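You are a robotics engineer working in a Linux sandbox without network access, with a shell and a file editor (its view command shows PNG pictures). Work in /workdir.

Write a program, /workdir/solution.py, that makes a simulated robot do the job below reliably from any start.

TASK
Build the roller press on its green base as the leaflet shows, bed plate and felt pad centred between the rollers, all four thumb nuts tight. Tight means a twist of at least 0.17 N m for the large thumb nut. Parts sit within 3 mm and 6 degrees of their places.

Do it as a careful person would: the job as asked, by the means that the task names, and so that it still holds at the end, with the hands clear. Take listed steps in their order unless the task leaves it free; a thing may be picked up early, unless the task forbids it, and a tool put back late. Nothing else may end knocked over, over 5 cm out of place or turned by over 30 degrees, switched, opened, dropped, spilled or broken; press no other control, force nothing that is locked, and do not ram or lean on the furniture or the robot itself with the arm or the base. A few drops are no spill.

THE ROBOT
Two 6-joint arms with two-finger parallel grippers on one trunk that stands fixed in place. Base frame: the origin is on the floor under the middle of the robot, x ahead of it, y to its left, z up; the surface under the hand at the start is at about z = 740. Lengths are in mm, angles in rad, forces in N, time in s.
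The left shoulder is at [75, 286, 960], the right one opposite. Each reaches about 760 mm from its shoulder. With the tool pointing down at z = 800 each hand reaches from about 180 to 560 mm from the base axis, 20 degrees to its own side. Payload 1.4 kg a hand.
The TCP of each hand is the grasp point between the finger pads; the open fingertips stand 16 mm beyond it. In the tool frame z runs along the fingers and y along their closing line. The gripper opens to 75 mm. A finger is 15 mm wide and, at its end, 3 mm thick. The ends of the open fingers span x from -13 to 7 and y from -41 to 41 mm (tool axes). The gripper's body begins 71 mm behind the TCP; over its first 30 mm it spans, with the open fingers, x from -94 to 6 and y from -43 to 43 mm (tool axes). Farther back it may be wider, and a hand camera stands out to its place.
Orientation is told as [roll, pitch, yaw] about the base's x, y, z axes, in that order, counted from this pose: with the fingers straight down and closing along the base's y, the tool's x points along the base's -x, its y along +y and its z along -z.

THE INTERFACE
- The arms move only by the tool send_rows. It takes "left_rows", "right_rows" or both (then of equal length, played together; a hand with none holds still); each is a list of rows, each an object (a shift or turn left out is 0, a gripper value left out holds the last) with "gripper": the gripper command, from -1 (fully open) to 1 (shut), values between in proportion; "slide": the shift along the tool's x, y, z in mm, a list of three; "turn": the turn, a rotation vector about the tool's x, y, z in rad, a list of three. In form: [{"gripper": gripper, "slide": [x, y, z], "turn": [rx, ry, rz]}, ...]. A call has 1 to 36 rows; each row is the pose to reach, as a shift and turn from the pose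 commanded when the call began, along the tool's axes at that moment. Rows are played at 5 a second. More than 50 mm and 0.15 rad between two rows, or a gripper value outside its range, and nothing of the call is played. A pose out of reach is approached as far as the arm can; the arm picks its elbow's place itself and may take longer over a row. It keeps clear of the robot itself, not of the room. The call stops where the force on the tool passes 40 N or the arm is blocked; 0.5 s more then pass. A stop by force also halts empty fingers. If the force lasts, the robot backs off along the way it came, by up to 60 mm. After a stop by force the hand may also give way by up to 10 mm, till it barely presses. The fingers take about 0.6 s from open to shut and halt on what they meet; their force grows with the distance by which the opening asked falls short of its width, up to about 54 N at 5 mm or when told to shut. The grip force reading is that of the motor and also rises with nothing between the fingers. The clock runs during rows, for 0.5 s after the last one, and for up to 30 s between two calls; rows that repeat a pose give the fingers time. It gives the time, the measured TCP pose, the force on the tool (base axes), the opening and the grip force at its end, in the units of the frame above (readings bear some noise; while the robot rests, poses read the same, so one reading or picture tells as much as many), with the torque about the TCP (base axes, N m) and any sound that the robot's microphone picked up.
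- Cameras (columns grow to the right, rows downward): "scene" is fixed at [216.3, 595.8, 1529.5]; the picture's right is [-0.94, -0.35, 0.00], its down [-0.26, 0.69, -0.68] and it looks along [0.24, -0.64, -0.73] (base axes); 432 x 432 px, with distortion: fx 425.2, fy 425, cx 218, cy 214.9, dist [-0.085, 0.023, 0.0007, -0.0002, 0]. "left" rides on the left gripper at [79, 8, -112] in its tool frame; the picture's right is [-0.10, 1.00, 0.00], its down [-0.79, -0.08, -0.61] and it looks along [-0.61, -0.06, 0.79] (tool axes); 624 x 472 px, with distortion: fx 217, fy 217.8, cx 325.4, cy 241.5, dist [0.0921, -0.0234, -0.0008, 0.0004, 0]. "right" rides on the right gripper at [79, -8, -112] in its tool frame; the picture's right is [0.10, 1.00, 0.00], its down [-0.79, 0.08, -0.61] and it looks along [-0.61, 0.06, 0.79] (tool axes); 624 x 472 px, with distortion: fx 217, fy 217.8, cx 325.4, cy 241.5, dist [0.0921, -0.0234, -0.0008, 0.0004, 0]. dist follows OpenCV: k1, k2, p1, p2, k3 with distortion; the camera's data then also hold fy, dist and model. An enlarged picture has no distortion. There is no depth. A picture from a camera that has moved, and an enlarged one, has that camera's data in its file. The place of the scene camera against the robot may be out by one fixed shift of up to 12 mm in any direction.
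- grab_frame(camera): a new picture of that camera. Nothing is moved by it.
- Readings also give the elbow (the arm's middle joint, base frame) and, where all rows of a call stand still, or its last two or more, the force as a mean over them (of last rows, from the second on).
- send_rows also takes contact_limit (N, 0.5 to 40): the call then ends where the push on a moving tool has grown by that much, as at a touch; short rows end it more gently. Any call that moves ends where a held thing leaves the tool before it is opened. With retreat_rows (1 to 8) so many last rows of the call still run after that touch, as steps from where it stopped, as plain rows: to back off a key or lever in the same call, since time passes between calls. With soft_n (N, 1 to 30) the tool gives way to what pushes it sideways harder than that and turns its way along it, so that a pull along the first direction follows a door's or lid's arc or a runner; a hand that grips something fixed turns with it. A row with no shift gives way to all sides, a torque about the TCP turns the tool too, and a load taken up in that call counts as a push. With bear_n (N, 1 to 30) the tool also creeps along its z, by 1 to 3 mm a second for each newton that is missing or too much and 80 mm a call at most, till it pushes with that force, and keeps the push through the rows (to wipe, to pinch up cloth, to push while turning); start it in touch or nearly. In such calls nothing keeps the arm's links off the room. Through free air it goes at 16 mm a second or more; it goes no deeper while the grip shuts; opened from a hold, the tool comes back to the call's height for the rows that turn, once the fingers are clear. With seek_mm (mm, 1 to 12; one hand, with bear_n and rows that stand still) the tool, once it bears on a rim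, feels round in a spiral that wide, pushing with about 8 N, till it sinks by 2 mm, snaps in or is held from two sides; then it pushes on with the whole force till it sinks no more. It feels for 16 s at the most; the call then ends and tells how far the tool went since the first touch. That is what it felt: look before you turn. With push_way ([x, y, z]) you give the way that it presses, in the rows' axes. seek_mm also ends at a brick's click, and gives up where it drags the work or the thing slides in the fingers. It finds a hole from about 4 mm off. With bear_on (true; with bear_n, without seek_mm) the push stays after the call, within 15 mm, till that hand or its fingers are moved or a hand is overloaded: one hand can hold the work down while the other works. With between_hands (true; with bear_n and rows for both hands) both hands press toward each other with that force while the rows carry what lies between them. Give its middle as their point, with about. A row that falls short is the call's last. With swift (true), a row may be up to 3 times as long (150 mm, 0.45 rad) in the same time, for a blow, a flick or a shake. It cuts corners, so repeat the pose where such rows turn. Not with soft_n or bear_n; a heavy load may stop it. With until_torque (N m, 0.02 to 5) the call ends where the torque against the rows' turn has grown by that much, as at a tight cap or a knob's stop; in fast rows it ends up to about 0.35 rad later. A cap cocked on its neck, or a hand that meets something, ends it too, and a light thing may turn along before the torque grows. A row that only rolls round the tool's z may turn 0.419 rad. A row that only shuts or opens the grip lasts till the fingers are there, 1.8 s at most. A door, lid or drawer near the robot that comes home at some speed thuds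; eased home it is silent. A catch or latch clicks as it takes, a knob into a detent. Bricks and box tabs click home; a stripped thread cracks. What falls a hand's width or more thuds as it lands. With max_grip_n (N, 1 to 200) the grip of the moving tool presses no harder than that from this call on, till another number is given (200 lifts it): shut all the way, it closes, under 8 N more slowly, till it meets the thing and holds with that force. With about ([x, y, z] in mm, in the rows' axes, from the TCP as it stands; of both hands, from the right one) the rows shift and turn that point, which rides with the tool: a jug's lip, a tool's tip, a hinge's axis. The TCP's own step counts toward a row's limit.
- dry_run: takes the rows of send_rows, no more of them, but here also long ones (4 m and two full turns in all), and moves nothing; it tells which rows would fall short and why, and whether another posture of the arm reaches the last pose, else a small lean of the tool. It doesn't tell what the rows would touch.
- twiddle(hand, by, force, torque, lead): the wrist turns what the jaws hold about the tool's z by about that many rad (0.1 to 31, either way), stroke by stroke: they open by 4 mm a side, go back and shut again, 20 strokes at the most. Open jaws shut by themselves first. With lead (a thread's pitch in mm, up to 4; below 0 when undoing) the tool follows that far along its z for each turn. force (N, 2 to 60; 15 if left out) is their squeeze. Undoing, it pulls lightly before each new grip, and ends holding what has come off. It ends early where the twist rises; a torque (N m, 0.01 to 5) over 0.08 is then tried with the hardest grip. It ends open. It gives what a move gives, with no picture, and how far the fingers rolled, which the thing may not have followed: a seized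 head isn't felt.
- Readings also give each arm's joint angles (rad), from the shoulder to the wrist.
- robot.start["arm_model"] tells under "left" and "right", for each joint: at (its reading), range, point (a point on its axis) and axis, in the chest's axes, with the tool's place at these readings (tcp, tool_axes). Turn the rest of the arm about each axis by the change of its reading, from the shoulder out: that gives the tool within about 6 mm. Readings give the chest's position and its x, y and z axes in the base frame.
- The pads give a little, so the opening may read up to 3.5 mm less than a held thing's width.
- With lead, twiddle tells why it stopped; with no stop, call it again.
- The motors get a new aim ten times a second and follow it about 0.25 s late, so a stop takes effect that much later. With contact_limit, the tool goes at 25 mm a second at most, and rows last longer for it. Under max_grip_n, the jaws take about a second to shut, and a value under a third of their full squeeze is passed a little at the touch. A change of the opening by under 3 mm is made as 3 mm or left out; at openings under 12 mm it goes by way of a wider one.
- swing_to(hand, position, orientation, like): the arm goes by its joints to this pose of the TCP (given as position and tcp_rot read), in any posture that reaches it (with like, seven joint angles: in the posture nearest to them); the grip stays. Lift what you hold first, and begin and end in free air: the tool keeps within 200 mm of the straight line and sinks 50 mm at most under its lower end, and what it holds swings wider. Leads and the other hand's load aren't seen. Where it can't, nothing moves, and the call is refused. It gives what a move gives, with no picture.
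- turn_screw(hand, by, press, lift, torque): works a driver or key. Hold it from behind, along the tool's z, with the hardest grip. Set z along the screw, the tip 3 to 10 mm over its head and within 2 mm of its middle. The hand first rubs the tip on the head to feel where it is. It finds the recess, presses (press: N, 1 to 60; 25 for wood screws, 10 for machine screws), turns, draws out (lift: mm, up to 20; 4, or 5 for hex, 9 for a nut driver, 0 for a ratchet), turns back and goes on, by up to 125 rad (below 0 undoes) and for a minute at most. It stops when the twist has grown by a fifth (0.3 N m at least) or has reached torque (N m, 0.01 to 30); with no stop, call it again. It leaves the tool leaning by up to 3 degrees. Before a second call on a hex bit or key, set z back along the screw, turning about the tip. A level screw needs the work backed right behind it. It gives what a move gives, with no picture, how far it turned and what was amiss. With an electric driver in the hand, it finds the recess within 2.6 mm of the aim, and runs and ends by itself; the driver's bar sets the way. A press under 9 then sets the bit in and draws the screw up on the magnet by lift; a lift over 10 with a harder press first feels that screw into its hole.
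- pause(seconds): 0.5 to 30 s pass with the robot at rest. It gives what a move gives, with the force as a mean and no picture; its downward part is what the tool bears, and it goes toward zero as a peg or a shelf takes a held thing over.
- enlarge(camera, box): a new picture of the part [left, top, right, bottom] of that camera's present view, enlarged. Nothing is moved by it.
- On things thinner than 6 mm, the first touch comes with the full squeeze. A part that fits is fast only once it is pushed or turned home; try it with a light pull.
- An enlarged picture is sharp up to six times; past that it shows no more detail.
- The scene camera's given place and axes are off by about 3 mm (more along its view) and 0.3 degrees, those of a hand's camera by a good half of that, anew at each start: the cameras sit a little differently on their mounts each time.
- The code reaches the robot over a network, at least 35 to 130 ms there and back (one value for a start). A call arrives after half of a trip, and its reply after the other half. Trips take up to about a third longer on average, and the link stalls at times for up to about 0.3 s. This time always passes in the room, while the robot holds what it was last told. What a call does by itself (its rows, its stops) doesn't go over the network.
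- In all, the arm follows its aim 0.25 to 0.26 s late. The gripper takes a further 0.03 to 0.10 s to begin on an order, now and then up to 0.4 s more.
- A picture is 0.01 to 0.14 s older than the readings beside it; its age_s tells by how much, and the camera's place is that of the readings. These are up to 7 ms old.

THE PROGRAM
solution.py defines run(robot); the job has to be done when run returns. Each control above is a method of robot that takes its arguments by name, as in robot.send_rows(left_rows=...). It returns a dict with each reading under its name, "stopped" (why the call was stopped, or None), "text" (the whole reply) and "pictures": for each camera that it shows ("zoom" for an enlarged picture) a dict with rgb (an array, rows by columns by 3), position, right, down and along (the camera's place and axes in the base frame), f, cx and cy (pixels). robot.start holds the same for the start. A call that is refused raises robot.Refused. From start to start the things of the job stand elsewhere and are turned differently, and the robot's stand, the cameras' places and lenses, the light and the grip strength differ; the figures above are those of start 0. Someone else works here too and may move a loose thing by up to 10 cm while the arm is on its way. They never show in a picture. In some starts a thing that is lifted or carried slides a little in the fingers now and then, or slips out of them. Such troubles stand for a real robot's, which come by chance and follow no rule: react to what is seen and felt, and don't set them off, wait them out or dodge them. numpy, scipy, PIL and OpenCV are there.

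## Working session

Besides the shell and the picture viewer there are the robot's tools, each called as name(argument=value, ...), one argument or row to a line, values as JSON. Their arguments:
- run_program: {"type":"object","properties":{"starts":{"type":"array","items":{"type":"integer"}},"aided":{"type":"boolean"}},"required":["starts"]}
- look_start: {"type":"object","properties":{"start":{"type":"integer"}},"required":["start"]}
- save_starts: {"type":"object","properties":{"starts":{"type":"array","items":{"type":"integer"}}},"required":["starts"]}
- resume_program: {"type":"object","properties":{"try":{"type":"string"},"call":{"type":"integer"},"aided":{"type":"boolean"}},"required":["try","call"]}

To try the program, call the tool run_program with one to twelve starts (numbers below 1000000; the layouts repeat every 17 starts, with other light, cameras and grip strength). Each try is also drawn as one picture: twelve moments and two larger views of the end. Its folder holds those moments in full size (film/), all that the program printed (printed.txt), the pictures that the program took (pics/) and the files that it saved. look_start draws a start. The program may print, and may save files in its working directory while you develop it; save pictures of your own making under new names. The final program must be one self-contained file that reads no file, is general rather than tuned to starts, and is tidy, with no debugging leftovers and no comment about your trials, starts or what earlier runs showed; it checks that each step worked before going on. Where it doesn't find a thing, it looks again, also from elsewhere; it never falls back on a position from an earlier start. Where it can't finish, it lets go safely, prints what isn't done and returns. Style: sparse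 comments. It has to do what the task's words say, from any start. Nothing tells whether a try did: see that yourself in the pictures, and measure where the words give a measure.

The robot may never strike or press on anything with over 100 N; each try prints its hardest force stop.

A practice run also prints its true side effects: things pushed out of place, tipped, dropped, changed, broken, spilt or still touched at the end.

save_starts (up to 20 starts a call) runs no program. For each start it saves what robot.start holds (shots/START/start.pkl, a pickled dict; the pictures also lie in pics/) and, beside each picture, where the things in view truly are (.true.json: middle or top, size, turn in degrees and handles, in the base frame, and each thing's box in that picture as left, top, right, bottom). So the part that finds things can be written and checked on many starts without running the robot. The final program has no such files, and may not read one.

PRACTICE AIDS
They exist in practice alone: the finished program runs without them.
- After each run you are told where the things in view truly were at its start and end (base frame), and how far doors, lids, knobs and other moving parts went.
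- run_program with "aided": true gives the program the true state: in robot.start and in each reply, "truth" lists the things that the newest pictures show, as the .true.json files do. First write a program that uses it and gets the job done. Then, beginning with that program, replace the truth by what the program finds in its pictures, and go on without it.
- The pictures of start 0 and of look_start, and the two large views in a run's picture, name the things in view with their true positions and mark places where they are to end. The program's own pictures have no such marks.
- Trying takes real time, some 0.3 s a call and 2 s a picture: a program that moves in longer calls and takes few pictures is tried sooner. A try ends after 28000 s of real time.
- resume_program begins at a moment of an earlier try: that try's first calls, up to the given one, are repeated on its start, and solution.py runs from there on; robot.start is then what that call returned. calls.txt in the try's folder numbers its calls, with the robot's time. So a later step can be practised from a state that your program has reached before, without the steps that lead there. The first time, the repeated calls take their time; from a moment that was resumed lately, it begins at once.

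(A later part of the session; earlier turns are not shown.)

```bash
cd /workdir; cat src/a_*.py src/b_*.py
```

```text
"""Builds the roller press. Lengths are in mm, angles in rad, poses are 4 x 4 matrices."""
import itertools
from contextlib import suppress

import cv2
import numpy as np
from scipy.spatial import ConvexHull
from scipy.spatial.transform import Rotation

inv, norm, PI = np.linalg.inv, np.linalg.norm, np.pi
X, Y, Z = 0, 1, 2
AXES = np.eye(3)
RNG = np.random.default_rng(0)


def show(*a): pass


def check(*a): pass


def describe(moves):
    f = lambda s, i: '%.0f°/%.2f' % (np.degrees(np.arccos(-s.tools[i][2, 2])), arm.solve(s.tools[i])[2])
    o = []
    for arm, s0, i0, s1, i1 in moves:
        o.append('%s w%.0f/%.0f%s %s>%s%s' % (arm.name[0], s0.widths[i0], s0.openings[i0], ' skew%.2f' % s0.skews[i0] if s0.skews[i0] else '', f(s0, i0), f(s1, i1), ' d%d' % s1.drop if s1.drop is not None else ' @%s' % s1.pose[:3, 3].round()))
    return '; '.join(o)


def note(*words):
    with open('log.txt', 'a') as f:
        print(*[w.round(3 if np.abs(w).max() < 0.3 else 1) if isinstance(w, np.ndarray) else round(float(w), 2) if isinstance(w, float) else w for w in words], file=f)


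class Trouble(Exception):
    """A step did not come off."""


# ---------------------------------------------------------------- geometry

def turn(axis, angle):
    angle = np.asarray(angle, float)
    T = np.zeros(angle.shape + (4, 4))
    i, j = (axis + 1) % 3, (axis + 2) % 3
    T[..., axis, axis] = T[..., 3, 3] = 1
    T[..., i, i] = T[..., j, j] = np.cos(angle)
    T[..., j, i] = np.sin(angle)
    T[..., i, j] = -T[..., j, i]
    return T


def shift(x=0., y=0., z=0.):
    p = np.stack(np.broadcast_arrays(x, y, z), -1)
    T = np.zeros(p.shape[:-1] + (4, 4)) + np.eye(4)
    T[..., :3, 3] = p
    return T


def raised(T, height):
    return shift(0, 0, height) @ T


def lifted(T, height):
    """Tool poses raised within the plane of the finger pads."""
    y = T[..., :3, Y]
    return shift(*np.moveaxis(np.multiply.outer(height, unit(AXES[Z] - y * y[..., 2:])), -1, 0)) @ T


def spun(T, angle, point=None):
    """A pose turned about the upright through a point, or through its own origin."""
    p = np.moveaxis(T[..., :3, 3] if point is None else np.asarray(point), -1, 0)
    return shift(*p) @ turn(Z, angle) @ shift(*-p) @ T


def frame(R, p=(0, 0, 0)):
    T = shift(*p)
    T[:3, :3] = R
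    return T


def to_pose(v):
    """Pose from a shift and a rotation vector."""
    v = np.asarray(v, float)
    T = shift(v[..., 0], v[..., 1], v[..., 2])
    T[..., :3, :3] = Rotation.from_rotvec(v[..., 3:].reshape(-1, 3).copy()).as_matrix().reshape(v.shape[:-1] + (3, 3))
    return T


def to_vector(T):
    w = Rotation.from_matrix(T[..., :3, :3].reshape(-1, 3, 3)).as_rotvec()
    return np.concatenate([T[..., :3, 3], w.reshape(T.shape[:-2] + (3,))], -1)


def carry(T, P):
    P = np.asarray(P, float)
    return P @ np.swapaxes(T[..., :3, :3], -1, -2) + (T[..., None, :3, 3] if P.ndim > 1 else T[..., :3, 3])


def unit(v):
    return v / np.maximum(norm(v, axis=-1, keepdims=True), 1e-9)


def heading(T, axis=X):
    return np.arctan2(T[..., 1, axis], T[..., 0, axis])


def between(A, B, t):
    return A @ to_pose(np.multiply.outer(t, to_vector(inv(A) @ B)))


class Shape:
    """A union of boxes, rods and convex hulls, with the edges that a camera may see."""

    def __init__(self):
        self.boxes, self.rods, self.hulls = [], [], []
        self.lines, self.rings, self.flanks = [], [], []

    def box(self, lo, hi):
        lo, hi = np.array(lo, float), np.array(hi, float)
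        self.boxes.append((lo, hi))
        for k in range(3):
            i, j = (k + 1) % 3, (k + 2) % 3
            for a, b in itertools.product((lo[i], hi[i]), (lo[j], hi[j])):
                p, q = lo.copy(), hi.copy()
                p[i] = q[i] = a
                p[j] = q[j] = b
                self.lines.append((p, q))
        return self

    def slab(self, lo, hi, r):
        """A box whose upper and upright edges are rounded."""
        lo, hi = np.array(lo, float), np.array(hi, float)
        for k in range(3):
            inset = r * (1 - AXES[k])
            self.boxes.append((lo + inset, hi - inset))
            i, j = (k + 1) % 3, (k + 2) % 3
            for a, b in itertools.product((lo[i] + r, hi[i] - r), (lo[j] + r, hi[j] - r)):
                c = a * AXES[i] + b * AXES[j]
                if k == Z or c[Z] > lo[Z] + 1.01 * r:
                    self.flanks.append((k, c + (lo[k] + r) * AXES[k], c + (hi[k] - r) * AXES[k], r))
        return self

    def ring(self, axis, centre, r):
        self.rings.append((axis, np.array(centre, float), r))
        return self

    def rod(self, axis, centre, a, b, r, ends=(True, True)):
        p, q = np.array(centre, float), np.array(centre, float)
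        p[axis], q[axis] = a, b
        self.rods.append((axis, p, q, r))
        self.flanks.append((axis, p, q, r))
        for seen, c in zip(ends, (p, q)):
            if seen:
                self.ring(axis, c, r)
        return self

    def hull(self, points):
        self.hulls.append(np.unique(ConvexHull(points).equations.round(5), axis=0))
        return self

    def outline(self, eye, step):
        """Points on the edges and on the flanks' outlines, and the edges' directions there."""
        segments, P, D = list(self.lines), [], []
        for k, p, q, r in self.flanks:
            e = (eye - p) * (1 - AXES[k])
            c = r / max(norm(e), 1e-6)
            if c < 0.95:
                e = unit(e)
                w = np.sqrt(1 - c * c) * np.array([-e[(k + 2) % 3], e[(k + 1) % 3]]) @ AXES[[(k + 1) % 3, (k + 2) % 3]]
                segments += [(p + r * (c * e + s * w), q + r * (c * e + s * w)) for s in (1, -1)]
        for p, q in segments:
            n = max(1, round(norm(q - p) / step))
            P.append(p + np.outer((np.arange(n) + .5) / n, q - p))
            D.append(np.tile(unit(q - p), (n, 1)))
        for k, c, r in self.rings:
            t = np.linspace(0, 2 * PI, max(10, int(2 * PI * r / step)), endpoint=False)
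            plane = AXES[[(k + 1) % 3, (k + 2) % 3]]
            P.append(c + r * np.c_[np.cos(t), np.sin(t)] @ plane)
            D.append(np.c_[-np.sin(t), np.cos(t)] @ plane)
        return np.concatenate(P), np.concatenate(D)

    def hides(self, eye, P, grow=-0.25):
        d = P - eye
        d = np.where(np.abs(d) < 1e-9, 1e-9, d)
        spans = []
        for lo, hi in self.boxes:
            a, b = (lo - grow - eye) / d, (hi + grow - eye) / d
            spans.append((np.minimum(a, b).max(1), np.maximum(a, b).min(1)))
        for k, p, q, r in self.rods:
            e, f = (eye - p) * (1 - AXES[k]), d * (1 - AXES[k])
            A, B = (f * f).sum(1), f @ e
            root = np.sqrt(np.maximum(B * B - A * (e @ e - (r + grow) ** 2), 0))
            a, b = (p[k] - grow - eye[k]) / d[:, k], (q[k] + grow - eye[k]) / d[:, k]
            spans.append((np.maximum((-B - root) / A, np.minimum(a, b)), np.minimum((root - B) / A, np.maximum(a, b))))
        for planes in self.hulls:
            slope = d @ planes[:, :3].T + 1e-12
            t = (grow - planes[:, :3] @ eye - planes[:, 3]) / slope
            spans.append((np.where(slope < 0, t, -9).max(1), np.where(slope > 0, t, 9).min(1)))
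        return np.any([(a < b) & (a < 1) & (b > 0) for a, b in spans], 0)

    def cloud(self, step=3.5):
        """Balls (x, y, z, radius) that stand for the shape in a test for collisions."""
        runs = [(p, q, 0) for p, q in self.lines] + [(p + r * AXES[k], q - r * AXES[k], r) for k, p, q, r in self.flanks
                                                     if q[k] - p[k] > 2 * r]
        balls = [np.linspace(np.r_[p, r], np.r_[q, r], int(norm(q - p) / step) + 2) for p, q, r in runs]
        for k, c, r in self.rings:
            t = np.linspace(0, 2 * PI, int(2 * PI * r / step) + 1, endpoint=False)
            balls.append(np.c_[c + r * np.c_[np.cos(t), np.sin(t)] @ AXES[[(k + 1) % 3, (k + 2) % 3]], 0 * t])
        return np.concatenate(balls)

    def distance(self, P):
        gaps = [np.abs(P - (lo + hi) / 2) - (hi - lo) / 2 for lo, hi in self.boxes]
        for k, p, q, r in self.rods:
            e = P - (p + q) / 2
            gaps.append(np.stack([np.hypot(e[..., (k + 1) % 3], e[..., (k + 2) % 3]) - r,
                                  np.abs(e[..., k]) - (q[k] - p[k]) / 2], -1))
        return np.min([norm(np.maximum(g, 0), axis=-1) + np.minimum(g.max(-1), 0) for g in gaps], 0)


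# ---------------------------------------------------------------- kinematics
# Joints: azimuth, shoulder, elbow, wrist pitch, wrist yaw, roll. Both arms are alike in these terms.

JOINT_AXES = (Z, Y, Y, Y, X, Z)
LINKS = shift(*np.array([[20, 0, 0], [0, 0, 264], [-60, 0, 245], [0, 0, 74], [0, 0, 0], [44, 0, 166.35]]).T)
LOW = np.array([-2.3, -1.53, 0.36, -1.53, -1.53, -2.05])
HIGH = np.array([2.3, 2.05, 3.05, 1.53, 1.53, 2.05])
DOWN = np.diag([-1., 1, -1, 1])


def chain(q):
    """The frames of the six joints and of the tool, from the foot of the arm."""
    T, frames = np.eye(4), []
    for i, axis in enumerate(JOINT_AXES):
        T = T @ turn(axis, q[..., i])
        frames.append(T)
        T = T @ LINKS[i]
    return frames + [T]


def joints(T):
    """The joint angles for a tool pose; a pose out of reach gives an elbow below its range."""
    wrist = T[..., :3, 3] - T[..., :3, :3] @ LINKS[5, :3, 3]
    azimuth = np.arctan2(wrist[..., Y], wrist[..., X])
    M = turn(Z, -azimuth) @ T
    pitch = np.arctan2(M[..., 0, 2], M[..., 2, 2]) % (2 * PI)
    r = np.hypot(wrist[..., X], wrist[..., Y]) - LINKS[0, X, 3] - LINKS[3, Z, 3] * np.sin(pitch)
    z = wrist[..., Z] - LINKS[3, Z, 3] * np.cos(pitch)
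    upper, fore, bend = LINKS[1, Z, 3], norm(LINKS[2, :3, 3]), np.arctan2(-LINKS[2, X, 3], LINKS[2, Z, 3])
    e = np.arccos(np.clip((r * r + z * z - upper ** 2 - fore ** 2) / (2 * upper * fore), -1, 1))
    shoulder = np.arctan2(r, z) - np.arctan2(fore * np.sin(e), upper + fore * np.cos(e))
    return np.stack([azimuth, shoulder, e + bend, pitch - shoulder - e - bend,
                     -np.arcsin(np.clip(M[..., 1, 2], -1, 1)), np.arctan2(M[..., 1, 0], M[..., 1, 1])], -1)


def jacobian(frames, point=None):
    """Motion of a point of the tool and turn of the tool (rows) for each joint (columns)."""
    point = frames[6][..., :3, 3] if point is None else point
    axes = [F[..., :3, k] for F, k in zip(frames, JOINT_AXES)]
    return np.stack([np.concatenate([np.cross(a, point - F[..., :3, 3]), a], -1) for a, F in zip(axes, frames)], -1)


def own_weight(q):
    """The torques (N m) that the arm's weight puts on its joints."""
    F = chain(q)
    at = [f[..., :3, 3] for f in F]
    masses = ((2, (at[1] + at[2]) / 2, 1.2), (3, (at[2] + at[3]) / 2, 1.0), (4, at[4], 0.45), (5, at[5], 0.4),
              (6, carry(F[6], [-35, 0, -90]), 0.7))
    return sum(-9.81e-3 * kg * jacobian(F, c)[..., Z, :] * (np.arange(6) < n) for n, c, kg in masses)


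def slack(q):
    return np.minimum(q - LOW, HIGH - q).min(-1)
```

```bash
cd /workdir; cat src/c_*.py src/d_*.py
```

```text
# ---------------------------------------------------------------- pictures

class View:
    """An undistorted picture with the place of its camera and the things that block its sight."""

    def __init__(self, picture, pose, blockers=(), wood=None):
        self.rgb, self.pose, self.blockers, self.wood = picture['rgb'], pose, list(blockers), wood
        self.f, self.centre = picture['f'], np.array([picture['cx'], picture['cy']])
        self.size = np.array(self.rgb.shape[1::-1])
        self.tone = np.sqrt(self.rgb.astype(np.float32) + 4)
        smooth = cv2.GaussianBlur(self.tone, (0, 0), 0.9)
        self.gx, self.gy = cv2.Scharr(smooth, -1, 1, 0) / 32, cv2.Scharr(smooth, -1, 0, 1) / 32
        self.noise = float(np.median(norm(self.gx[::3, ::3], axis=2))) + 0.01
        self.maps = {}

    @property
    def eye(self):
        return self.pose[:3, 3]

    def coarser(self, scale):
        if scale > 0.85:
            return self
        cx, cy = (self.centre + 0.5) * scale - 0.5
        rgb = cv2.resize(self.rgb, None, fx=scale, fy=scale, interpolation=cv2.INTER_AREA)
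        return View(dict(rgb=rgb, f=self.f * scale, cx=cx, cy=cy), self.pose, self.blockers, self.wood)

    def pixels(self, P):
        return self.centre + self.f * P[..., :2] / np.maximum(P[..., 2:], 1)

    def project(self, P):
        return self.pixels(carry(inv(self.pose), P))

    def inside(self, uv, margin=3):
        return ((uv > margin) & (uv < self.size - 1 - margin)).all(-1)

    def tints(self, rgb):
        """Redness, yellowness and brightness as against the board's wood."""
        r, g, b = np.moveaxis(np.log((rgb + 4) / (self.wood + 4)), -1, 0)
        return np.stack([r - g, g - b, g], -1)

    def colours(self, P, others=()):
        """The picture's colours at a grid of points; not a number where these are out of sight."""
        flat = P.reshape(-1, 3)
        uv = self.project(flat).astype(np.float32)
        seen = self.inside(uv, 1) & (self.rgb.max(2) > 0)[tuple(np.clip(uv.round().astype(int), 0, self.size - 1).T[::-1])]
        seen[seen] = self.free(flat[seen], others)
        rgb = cv2.remap(self.rgb.astype(np.float32), uv.reshape(P.shape[:2] + (2,)), None, cv2.INTER_LINEAR)
        return np.where(seen.reshape(P.shape[:2] + (1,)), rgb, np.nan)

    def free(self, P, others=()):
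        seen = np.ones(len(P), bool)
        for shape, T, grow in self.blockers + list(others):
            back = inv(T)
            seen &= ~shape.hides(carry(back, self.eye), carry(back, P), grow)
        return seen

    def edges(self, shape, T, others=(), spacing=5):
        """The visible edge points of a shape: own coordinates, pixels, normals in the picture, weights."""
        eye = carry(inv(T), self.eye)
        P, D = shape.outline(eye, max(1., spacing * norm(eye) / self.f))
        M = inv(self.pose) @ T
        C, D = carry(M, P), D @ M[:3, :3].T
        uv = self.pixels(C)
        t = D[:, :2] - (uv - self.centre) / self.f * D[:, 2:]
        weight = norm(t, axis=1)
        keep = np.flatnonzero((C[:, 2] > 15) & (weight > 0.15) & self.inside(uv))
        keep = keep[~shape.hides(eye, P[keep]) & self.free(carry(T, P[keep]), others)]
        t = unit(t[keep])
        return P[keep], uv[keep], np.c_[-t[:, 1], t[:, 0]], np.minimum(1, weight[keep])

    def match(self, uv, normal, spread):
        """How far along each normal the likeliest edge lies, and how clear it is."""
        reach = int(2 * spread + 1.5)
        steps = np.arange(-reach - 1, reach + 2)
        along = np.c_[normal[:, 1], -normal[:, 0]]
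        gx = gy = 0
        for side in (-1.5, 0, 1.5):
            at = ((uv + side * along)[:, None] + steps[:, None] * normal[:, None]).astype(np.float32)
            gx = gx + cv2.remap(self.gx, at, None, cv2.INTER_LINEAR) / 3
            gy = gy + cv2.remap(self.gy, at, None, cv2.INTER_LINEAR) / 3
        across, askew = (norm(gx * n[:, 0, None, None] + gy * n[:, 1, None, None], axis=2) for n in (normal, along))
        a, b, c = across[:, :-2], across[:, 1:-1], across[:, 2:]
        clear = np.maximum(b - 1.5 * askew[:, 1:-1] - self.noise, 0) * ((b >= a) & (b > c))
        clear /= clear + 4 * self.noise
        offset = steps[1:-1] + np.clip(0.5 * (a - c) / np.minimum(a - 2 * b + c, -1e-9), -1, 1)
        best = np.arange(len(uv)), (clear * np.sqrt(b) * np.exp(-0.5 * (steps[1:-1] / spread) ** 2)).argmax(1)
        return offset[best], clear[best]

    def edge_maps(self, blur):
        """Edge strength for twelve directions."""
        if blur not in self.maps:
            smooth = cv2.GaussianBlur(self.tone, (0, 0), max(0.9, 0.4 * blur))
            gx, gy = cv2.Scharr(smooth, -1, 1, 0) / 32, cv2.Scharr(smooth, -1, 0, 1) / 32
            xx, yy, xy = (cv2.transform(a * b, np.ones((1, 3))) for a, b in ((gx, gx), (gy, gy), (gx, gy)))
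            floor, maps = float(np.median(np.sqrt(xx + yy)[::3, ::3])) + 0.01, []
            for k in range(12):
                c, s = float(np.cos(k * PI / 12)), float(np.sin(k * PI / 12))
                across = np.maximum(xx * (c * c) + yy * (s * s) + xy * (2 * c * s), 0)
                e = np.maximum(np.sqrt(across) - 2 * np.sqrt(np.maximum(xx + yy - across, 0)) - floor, 0)
                maps.append(cv2.GaussianBlur(e / (e + 4 * floor), (0, 0), blur / 2))
            self.maps[blur] = np.array(maps)
        return self.maps[blur]

    def cells(self, u, v):
        return tuple(np.clip(np.round(c).astype(int), 0, size - 1) for c, size in zip((v, u), self.size[::-1]))

    def edginess(self, u, v, normal, blur):
        """Edge strength at some pixels; the first axis counts the edge points, which have these normals."""
        way = np.round(np.arctan2(normal[:, 1], normal[:, 0]) * 12 / PI).astype(int) % 12
        return self.edge_maps(blur)[(way.reshape((-1,) + (1,) * (u.ndim - 1)),) + self.cells(u, v)]

    def slide(self, uv, normal, reach, blur, tinted=None):
        """The shift in the picture that lays these edge points best on edges, and its score.
        tinted: points within the outline, and a map of where the colour suits them."""
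        steps = np.arange(-(reach // blur), reach // blur + 1) * blur

        def shifted(points):
            return points[:, 0, None, None] + steps, points[:, 1, None, None] + steps[:, None]

        score = self.edginess(*shifted(uv), normal, blur).mean(0)
        if tinted:
            score = score * (0.3 + tinted[1][self.cells(*shifted(tinted[0]))].mean(0))
        i, j = np.unravel_index(score.argmax(), score.shape)
        return score[i, j], steps[[j, i]]


class Fit:
    """The pose of a shape, fitted to the edges in some views.
    doubt: how far it may stray, in its own axes or in those of the pose about."""

    def __init__(self, views, shape, T, doubt=None, others=(), spreads=(8, 5, 3, 2, 1.5, 1.2), guess=None, about=None):
        first, self.score, self.count, self.info = T if guess is None else guess, 0., 0, np.eye(6) * 1e-4
        hold = np.diag(np.full(6, 1e-4) if doubt is None else 1 / np.square(doubt))
        if about is not None:
            A = to_vector(inv(about) @ first @ to_pose(1e-4 * np.eye(6)) @ inv(first) @ about) / 1e-4
            hold = A @ hold @ A.T
        for spread in spreads:
            seen = []
            for view in views:
                P, uv, n, w = view.edges(shape, T, others)
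                if len(P) > 3:
                    offset, clear = view.match(uv, n, spread)
                    seen.append((view, P, n, (n * uv).sum(1) + offset, clear, w))
            for k in range(3 if seen else 0):
                self.info, pull, hits, total = np.zeros((6, 6)), np.zeros(6), 0, 0
                for view, P, n, goal, clear, w in seen:
                    M = inv(view.pose) @ T
                    C = carry(M, P)
                    miss = goal - (n * view.pixels(C)).sum(1)
                    a = np.c_[n, -(n * C[:, :2]).sum(1) / C[:, 2]] * view.f / C[:, 2:] @ M[:3, :3]
                    J = np.c_[a, np.cross(P, a)]
                    trust = w * clear / (1 + (miss / (0.6 * spread * 0.8 ** k)) ** 2) ** 2
                    self.info += J.T @ (J * trust[:, None])
                    pull += J.T @ (trust * miss)
                    hits, total = hits + w @ (np.minimum(1, 2 * clear) * (np.abs(miss) < 1.2)), total + w.sum()
                self.score, self.count = hits / total, total
                T = T @ to_pose(np.linalg.solve(self.info + hold, pull + hold @ to_vector(inv(T) @ first)))
        self.pose = T


def sweep(view, shape, T, reach, roll, others=(), keep=3):
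    """Poses that fit best when the camera's aim is off by up to reach (px) and roll."""
    P, uv, n, _ = view.edges(shape, T, others, 9)
    if len(P) < 12:
        return []
    middle, found = carry(T, P.mean(0)), []
    sight, distance = unit(middle - view.eye), norm(middle - view.eye)
    span = norm(uv - uv.mean(0), axis=1).max()
    blur = int(np.clip(reach / 14, 2, 7))
    step = 1.5 * blur / span
    for angle in np.arange(-int(roll / step), int(roll / step) + 1) * step:
        for scale in (1 - step, 1, 1 + step) if roll > 0.05 else (1,):
            about = shift(*(view.eye + sight * distance * scale)) @ to_pose(np.r_[0, 0, 0, angle * sight])
            U = about @ shift(*-middle) @ T
            moved = view.project(carry(U, P))
            score, d = view.slide(moved, n, int(reach), blur)
            a, b = (unit(view.pose[:3, :3] @ np.r_[moved.mean(0) + e - view.centre, view.f]) for e in (0, d))
            found.append((score, shift(*view.eye) @ to_pose(np.r_[0, 0, 0, np.cross(a, b)]) @ shift(*-view.eye) @ U))
    return [U for _, U in sorted(found, key=lambda f: -f[0])[:keep]]


def search(view, shape, poses, reach, others=(), keep=3, core=None, suits=None):
    """The best of these poses, each shifted level by up to reach (mm) to where it fits the picture."""
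    found = []
    for T in poses:
        P, uv, n, _ = view.edges(shape, T, others, 7)
        if len(P) >= 8:
            middle = carry(T, P.mean(0))
            pixels = reach * view.f / norm(middle - view.eye)
            tinted = None if core is None else (view.project(carry(T, core)), suits)
            score, d = view.slide(uv, n, int(pixels), int(np.clip(pixels / 10, 2, 5)), tinted)
            ray = view.pose[:3, :3] @ np.r_[view.project(middle) + d - view.centre, view.f]
            found.append((score, shift(*(view.eye + ray * (middle - view.eye)[Z] / ray[Z] - middle)) @ T))
    return [U for _, U in sorted(found, key=lambda f: -f[0])[:keep]]


def scatter(view, shape, T, spread, others=(), keep=5):
    """Poses near a given one that fit the picture best, all unlike each other. spread: how far to look, in its own axes."""
    P, _, n, w = view.edges(shape, T, others, 9)
    if len(P) < 8:
        return []
    U = T @ to_pose(RNG.uniform(-1, 1, (2500, 6)) * spread)
    for blur, count in ((5, 25), (2, keep)):
        uv = view.project(carry(U, P))
        score, best = w @ view.edginess(*uv.T, n, blur), []
        for _ in range(count):
            best.append(U[score.argmax()])
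            score[np.abs(((uv - uv[score.argmax()]) * n).sum(-1)).mean(1) < 0.5 * blur + 0.5] = 0
        U = (np.array(best)[:, None] @ to_pose(RNG.normal(0, 0.1, (count, 100, 6)) * spread)).reshape(-1, 4, 4)
    return best


# ---------------------------------------------------------------- the press and the hand

TABLE, BOARD = 740., 749.
PLATE_TOP, STUD_TOP = 14., 118.4
STUDS = [(x, y) for y in (42, -42) for x in (26, -26)]


def base_shape():
    shape = Shape().slab([-105, -58, 0], [105, 58, PLATE_TOP], 2.8)
    for x in (72, -72):
        shape.box([x - 4.8, -34.6, PLATE_TOP], [x + 4.8, 34.6, 54.25])
        for y in (29.3, -34.6):
            shape.box([x - 4.8, y, 54.25], [x + 4.8, y + 5.3, 60.15])
    for x, y in STUDS:
        shape.rod(Z, [x, y, 0], PLATE_TOP, STUD_TOP - 1, 3.85, (True, False)).ring(Z, [x, y, STUD_TOP], 2.9)
    return shape


def block(length, width, height):
    half = np.array([length, width, height]) / 2
    return Shape().box(-half, half)


def bar_shape(height, notch, hole):
    top, floor = height / 2, height / 2 - notch
    half = [(36, -top), (36, top)] + [(7, top), (5.5, top - 1.5), (5.5, floor + 2.5), (3, floor)] * (notch > 0)
    side, shape = half + [(-x, z) for x, z in half[::-1]], Shape()
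    for (x, z), (u, w) in zip(side, side[1:] + side[:1]):
        shape.lines += [(np.array(p, float), np.array(q, float)) for p, q in
                        (((x, 7, z), (u, 7, w)), ((x, -7, z), (u, -7, w)), ((x, -7, z), (x, 7, z)))]
    shape.boxes = [(np.array([a, -7., -top]), np.array([b, 7., c])) for a, b, c in
                   ((-36, 36, floor), (-36, -7, top), (7, 36, top), (-36, -5.5, top - 1.5), (5.5, 36, top - 1.5))
                   [:5 if notch else 1]]
    for x, z in itertools.product((26, -26), (top, -top)):
        shape.ring(Z, [x, 0, z], hole)
    return shape


def sleeve_shape(radius, height, hole):
    top = height / 2
    return Shape().rod(Z, [0, 0, 0], -top, top, radius).ring(Z, [0, 0, top], hole).ring(Z, [0, 0, -top], hole)


def roller_shape(*steps):
    shape = Shape().rod(X, [0, 0, 0], -32.8, 32.8, 15)
    for a, b, r in steps:
        shape.rod(X, [0, 0, 0], a, b, r, (r > 15, True)).rod(X, [0, 0, 0], -b, -a, r, (True, r > 15))
    return shape


# Cuts through a finger: z, x from and to, inner and outer face beyond half the opening.
FINGER = np.array([(15.5, -7, 6.3, 0, 2.8), (-12, -31, 6.6, 1.8, 7.5), (-38, -55, 7, 3.4, 18), (-55, -94, 7, 4.5, 24.5),
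                   (-66, -94, 7, 4.5, 24.5)])
BODY = (Shape().box([-94, -43, -92], [7, 43, -65]).rod(Z, [-44, 0, 0], -275, -92, 34)
        .box([-20, -15, -130], [80, 15, -118]).box([70, -22, -138], [101, 22, -105]))
BODY_CORNERS = np.array([c for lo, hi in BODY.boxes for c in itertools.product(*zip(lo, hi))])


def hand_shape(width):
    shape = Shape().box([-94, -43, -92], [6, 43, -65]).rod(Z, [-44, 0, 0], -170, -92, 29)
    for side in (1, -1):
        for pair in zip(FINGER, FINGER[1:]):
            shape.hull([(x, side * (width / 2 + y), z) for z, a, b, c, d in pair for x in (a, b) for y in (c, d)])
    return shape


FINGER_POINTS = np.array([(x, side * y, z) for z, a, b, c, d in np.vstack([np.linspace(*FINGER[:2], 5), FINGER[2:4]])
                          for x in (a, b) for y in (c + 1e-3, d) for side in (1, -1)])


PAD = np.array([(x, 0, z) for z in range(14, -2, -2) for x in np.arange(5, 0.87 * z - 20, -2)])
PADS = np.array([-2., 0, 10])


def hand_points(width):
    return np.vstack([FINGER_POINTS + np.sign(FINGER_POINTS) * [0, width / 2, 0], BODY_CORNERS])


def hand_gap(P, width):
    """The distance from points in the tool's frame to the hand."""
    x, y, z = P[..., X], np.abs(P[..., Y]) - width / 2, P[..., Z]
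    back, front, inner, outer = (np.interp(-z, -FINGER[:, 0], c) for c in FINGER[:, 1:].T)
    g = np.stack([np.maximum(0.74 * (back - x), x - front), np.maximum(inner - y, 0.95 * (y - outer)),
                  np.maximum(z - FINGER[0, 0], FINGER[-1, 0] - z)], -1)
    return np.minimum(norm(np.maximum(g, 0), axis=-1) + np.minimum(g.max(-1), 0), BODY.distance(P))


HAND_CORNERS = np.array([(x, y, z) for y in (-45, 45) for x, z in ((0, 16), (-94, -60), (100, -100), (-80, -170))])


# The least and most redness, yellowness and brightness of the materials.
GREEN, WOOD = [(-2, -1, -4), (-.33, 0, 0)], [(-.07, -.11, -2), (.1, .11, 1)]
DARK, STEEL = [(-.26, -.5, -5), (-.06, -.2, -.45)], [(-.22, -.4, -3), (-.05, -.17, 1)]
GOLD, CRIMSON, CREAM = [(-.2, .15, -4), (.4, 3, 1)], [(.22, -.4, -4), (2, .3, 1)], [(-.16, -.24, -3), (0, -.04, 1)]


def likeness(tints, colour):
    return np.clip(np.minimum(tints - colour[0], colour[1] - tints) / [.05, .06, .2] + 0.5, 0, 1).min(-1)


class Kind:
    """A sort of part. rests: how it may lie; faces: where the fingers may take it."""

    def __init__(self, name, colour, shape, mass=0., twins=(np.eye(4),), rests=(np.eye(4),), faces=(), squeeze=200):
        self.name, self.colour, self.shape, self.mass, self.squeeze = name, np.array(colour), shape, mass, squeeze
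        self.cloud, self.twins, self.detail = shape.cloud(), np.array(twins), 2.2
        self.radius = (norm(self.cloud[:, :3], axis=1) + self.cloud[:, 3]).max()
        lo, hi = (self.cloud[:, :3] - self.cloud[:, 3:]).min(0), (self.cloud[:, :3] + self.cloud[:, 3:]).max(0)
        self.corners, self.half = np.array(list(itertools.product(*zip(lo, hi)))), (hi - lo) / 2
        P = np.random.default_rng(0).uniform(lo, hi, (2000, 3))
        self.core = P[shape.distance(P) < -1.2][:40]
        self.rests = [shift(0, 0, np.abs(R[Z, :3]) @ self.half) @ R for R in rests]
        self.faces = [(closing, np.array(half, float), *rest) for closing, half, *rest in faces]
        if faces:
            self.grasps, self.widths, self.risks = (np.concatenate(c) for c in zip(*(self.pinches(*f) for f in self.faces if len(f[3]))))

    def insecurity(self, G, half):
        """How poorly the pads hold a face, for a row of tool poses, and the number of their points on it."""
        P = carry(G, PAD)
        on = (np.abs(P) <= half).all(-1)
        count = np.maximum(on.sum(1), 1e-3)
        middle = (P * on[..., None]).sum(1) / count[:, None]
        spread = (norm(P - middle[:, None], axis=2) * on).sum(1) / count + 1e-3
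        return 12 / count + (0.1 + 0.5 * self.mass) * norm(middle, axis=1) / spread, count

    def pinches(self, closing, half, spots, depths, risk):
        """Tool poses round a face, with their widths and risks. closing turns the tool's y onto the face's normal."""
        G, width = [], 2 * np.abs(closing[:3, Y]) @ half
        for R, spot, depth in itertools.product(closing @ turn(Y, np.radians(np.arange(0, 360, 10))), spots, depths):
            way = np.where(np.abs(R[:3, Z]) < 1e-6, 1e-9, R[:3, Z])
            entry = ((half + np.sign(way) * spot) / np.abs(way)).min()
            G.append(shift(*(spot + way * (depth - entry - FINGER[0, 0]))) @ R)
        risks, count = self.insecurity(np.array(G), half)
        C = carry(inv(G), self.cloud[:, :3])
        good = (count >= min(10, 3 * half.min())) & (BODY.distance(C).min(1) > 8) & ((hand_gap(C, width + 2) - self.cloud[:, 3]).min(1) > 0)
        return np.array(G)[good], np.full(good.sum(), width), risk + risks[good]


def along(axis, *places):
    return np.outer(places, AXES[axis])


def bar(name, colour, height, notch, hole, mass):
    half = (36, 7, height / 2)
    twins = [R @ S for R in HALF_TURN for S in (np.eye(4), turn(X, PI))[:1 if notch else 2]]
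    faces = [(np.eye(4), half, along(X, -28, -18, -9, 0, 9, 18, 28), (7, 10, 14), 0),
             (turn(Z, PI / 2), half, along(Z, 0), (7, 10, 14), 3)]
    faces += [(turn(X, s * PI / 2), half, along(X, -22, 22), (8, 12), 0) for s in (1, -1)[:2 if notch else 1]]
    rests = [np.eye(4), turn(X, PI / 2), turn(Y, PI / 2)] + [turn(X, PI)] * (notch > 0)
    return Kind(name, colour, bar_shape(height, notch, hole), mass, twins, rests, faces)


def round_twins(axis, count):
    return [R @ S for R in turn(axis, np.arange(count) * 2 * PI / count) for S in (np.eye(4), turn(Y, PI))]


def sleeve(name, colour, radius, height, hole, mass):
    faces = [(np.eye(4), (3, radius, height / 2), along(Z, 0, height / 2 - 6), (8, 12), 0),
             (turn(X, PI / 2), (0.8 * radius, 0.8 * radius, height / 2), along(Z, 0), (), 0)]
    return Kind(name, colour, sleeve_shape(radius, height, hole), mass, round_twins(Z, 24), [np.eye(4), turn(Y, PI / 2)], faces)


def roller(name, mass, *steps):
    faces = [(np.eye(4), (33, 15, 2.5), along(X, *range(-28, 29, 7)), (8, 11), 0)]
    return Kind(name, STEEL, roller_shape(*steps), mass, round_twins(X, 36), faces=faces)


def sheet(name, colour, size, mass, squeeze):
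    spots = along(X, *np.arange(-56, 57, 7))
    return Kind(name, colour, block(*size), mass, HALF_TURN, squeeze=squeeze,
                faces=[(np.eye(4), np.array(size) / 2, spots, size[Z] + np.array([-4, -0.7, 1, 4]), 0)])


HALF_TURN = [np.eye(4), turn(Z, PI)]
BASE = Kind('green press base', GREEN, base_shape(), 2.3, HALF_TURN)
BLACK = bar('black saddle', DARK, 32, 11, 4.35, 0.06)
BRASS = bar('brass saddle', GOLD, 20, 12.5, 4.35, 0.1)
RED = bar('red bar', CRIMSON, 10, 0, 4.6, 0.03)
SPACER = sleeve('white spacer', CREAM, 7.5, 24, 4.5, 0.01)
NUT = sleeve('large thumb nut', GOLD, 11.6, 14, 4.25, 0.04)
NUT.shape = Shape().rod(Z, [0, 0, 0], -4, 7, 11.6).ring(Z, [0, 0, 7], 4.25)
NUT.detail, NUT.twins = 1.6, NUT.twins[::2]
DRIVE = roller('drive roller', 0.4, (33, 52, 5), (52, 64, 21.6))
PLAIN = roller('plain steel roller', 0.35, (33, 49, 5))
PLATE = sheet('press bed plate', STEEL, (190, 56, 8), 0.3, 200)
FELT = sheet('hard felt pad', CREAM, (120, 54, 4), 0.01, 8)
KINDS = [BASE, BLACK, BRASS, RED, SPACER, NUT, DRIVE, PLAIN, PLATE, FELT]
BARS, SHEETS = [BLACK, BRASS, RED], [PLATE, FELT]
PROPPED = {kind: Kind('stand', WOOD, block(*size)) for kind, size in
           ((DRIVE, (46, 46, 18)), (PLAIN, (46, 46, 18)), (PLATE, (170, 56, 8)), (FELT, (110, 54, 8)))}
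THREAD = 7.

# The leaflet's steps: each part and its place on the base.
STEPS = ([(BLACK, shift(0, y, 30)) for y in (42, -42)] + [(DRIVE, shift(0, 0, 40) @ turn(Z, PI / 2))]
         + [(PLATE, shift(0, 0, 59)), (FELT, shift(0, 0, 65))] + [(SPACER, shift(x, y, 58)) for x, y in STUDS]
         + [(BRASS, shift(0, y, 80)) for y in (42, -42)] + [(PLAIN, shift(0, 0, 82.5) @ turn(Z, PI / 2))]
         + [(RED, shift(0, y, 95)) for y in (42, -42)] + [(NUT, shift(x, y, 107)) for x, y in STUDS])


class Thing:
    def __init__(self, kind, pose, flat=True):
        self.kind, self.pose, self.flat = kind, pose, flat

    def gap(self, kind, T, skip=1):
        """How far a part stays from this thing, for a row of its poses."""
        P = carry(inv(self.pose) @ T, kind.cloud[::skip, :3])
        return (self.kind.shape.distance(P) - kind.cloud[::skip, 3]).min(-1)


class Bench:
    """What stands on the table. board: its outline as middle, heading and half sizes."""

    def __init__(self, things, board, half):
        self.things, self.board, self.half, self.clutter = things, board, half, 0

    def parts(self):
        """All things but the stands."""
        return [t for t in self.things if t.kind in KINDS]

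    def add(self, part):
        """Lists a part that was found; it stands in for the stand that it lies on."""
        self.things = [t for t in self.things if t.kind is not PROPPED.get(part.kind) or norm((t.pose - part.pose)[:2, 3]) > 20]
        self.things.append(part)

    def inward(self, P):
        return (self.half - np.abs(carry(inv(self.board), P)[..., :2])).min(-1)

    def ground(self, P):
        return np.where(self.inward(P) > -2, BOARD, TABLE) + self.clutter

    def sunk(self, kind, T):
        """How deep a part would lie in the ground."""
        P = carry(T, kind.cloud[:, :3])
        return (np.where(self.inward(P) > 3, BOARD, TABLE) + kind.cloud[:, 3] - P[..., Z]).max(-1)

    def headroom(self, T, width):
        """How far the hand stays above the ground; the fingertips may come nearer than the rest."""
        points = hand_points(width)
        H = carry(T, points)
        return (H[..., Z] - self.ground(H) + np.clip(0.2 * points[:, Z] + 3, 0, 6)).min(-1)

    def clearance(self, T, width, skip=()):
        return np.minimum(self.headroom(T, width), clearance(T, width, [t for t in self.things if t not in skip]))


def clearance(T, width, things, enough=30.):
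    """How far the hand stays from the things, for a row of tool poses."""
    H, back, gap = carry(T, hand_points(width)), inv(T), np.full(len(T), float(enough))
    if things:
        apart = hand_gap(carry(back, [t.pose[:3, 3] for t in things]), width) - [t.kind.radius for t in things]
    for k, thing in enumerate(things):
        near, cloud = np.flatnonzero(apart[:, k] < gap), thing.kind.cloud
        if len(near):
            P = carry(back[near] @ thing.pose, cloud[:, :3])
            i, j = np.nonzero(np.maximum(P[..., Z] - 16, np.abs(P[..., Y]) - 62) - cloud[:, 3] < enough)
            np.minimum.at(gap, near[i], hand_gap(P[i, j], width) - cloud[j, 3])
            P = carry(inv(thing.pose), H[near])
            i, j = np.nonzero(((P > thing.kind.corners[0] - enough) & (P < thing.kind.corners[-1] + enough)).all(-1))
            np.minimum.at(gap, near[i], thing.kind.shape.distance(P[i, j]))
    return gap
```

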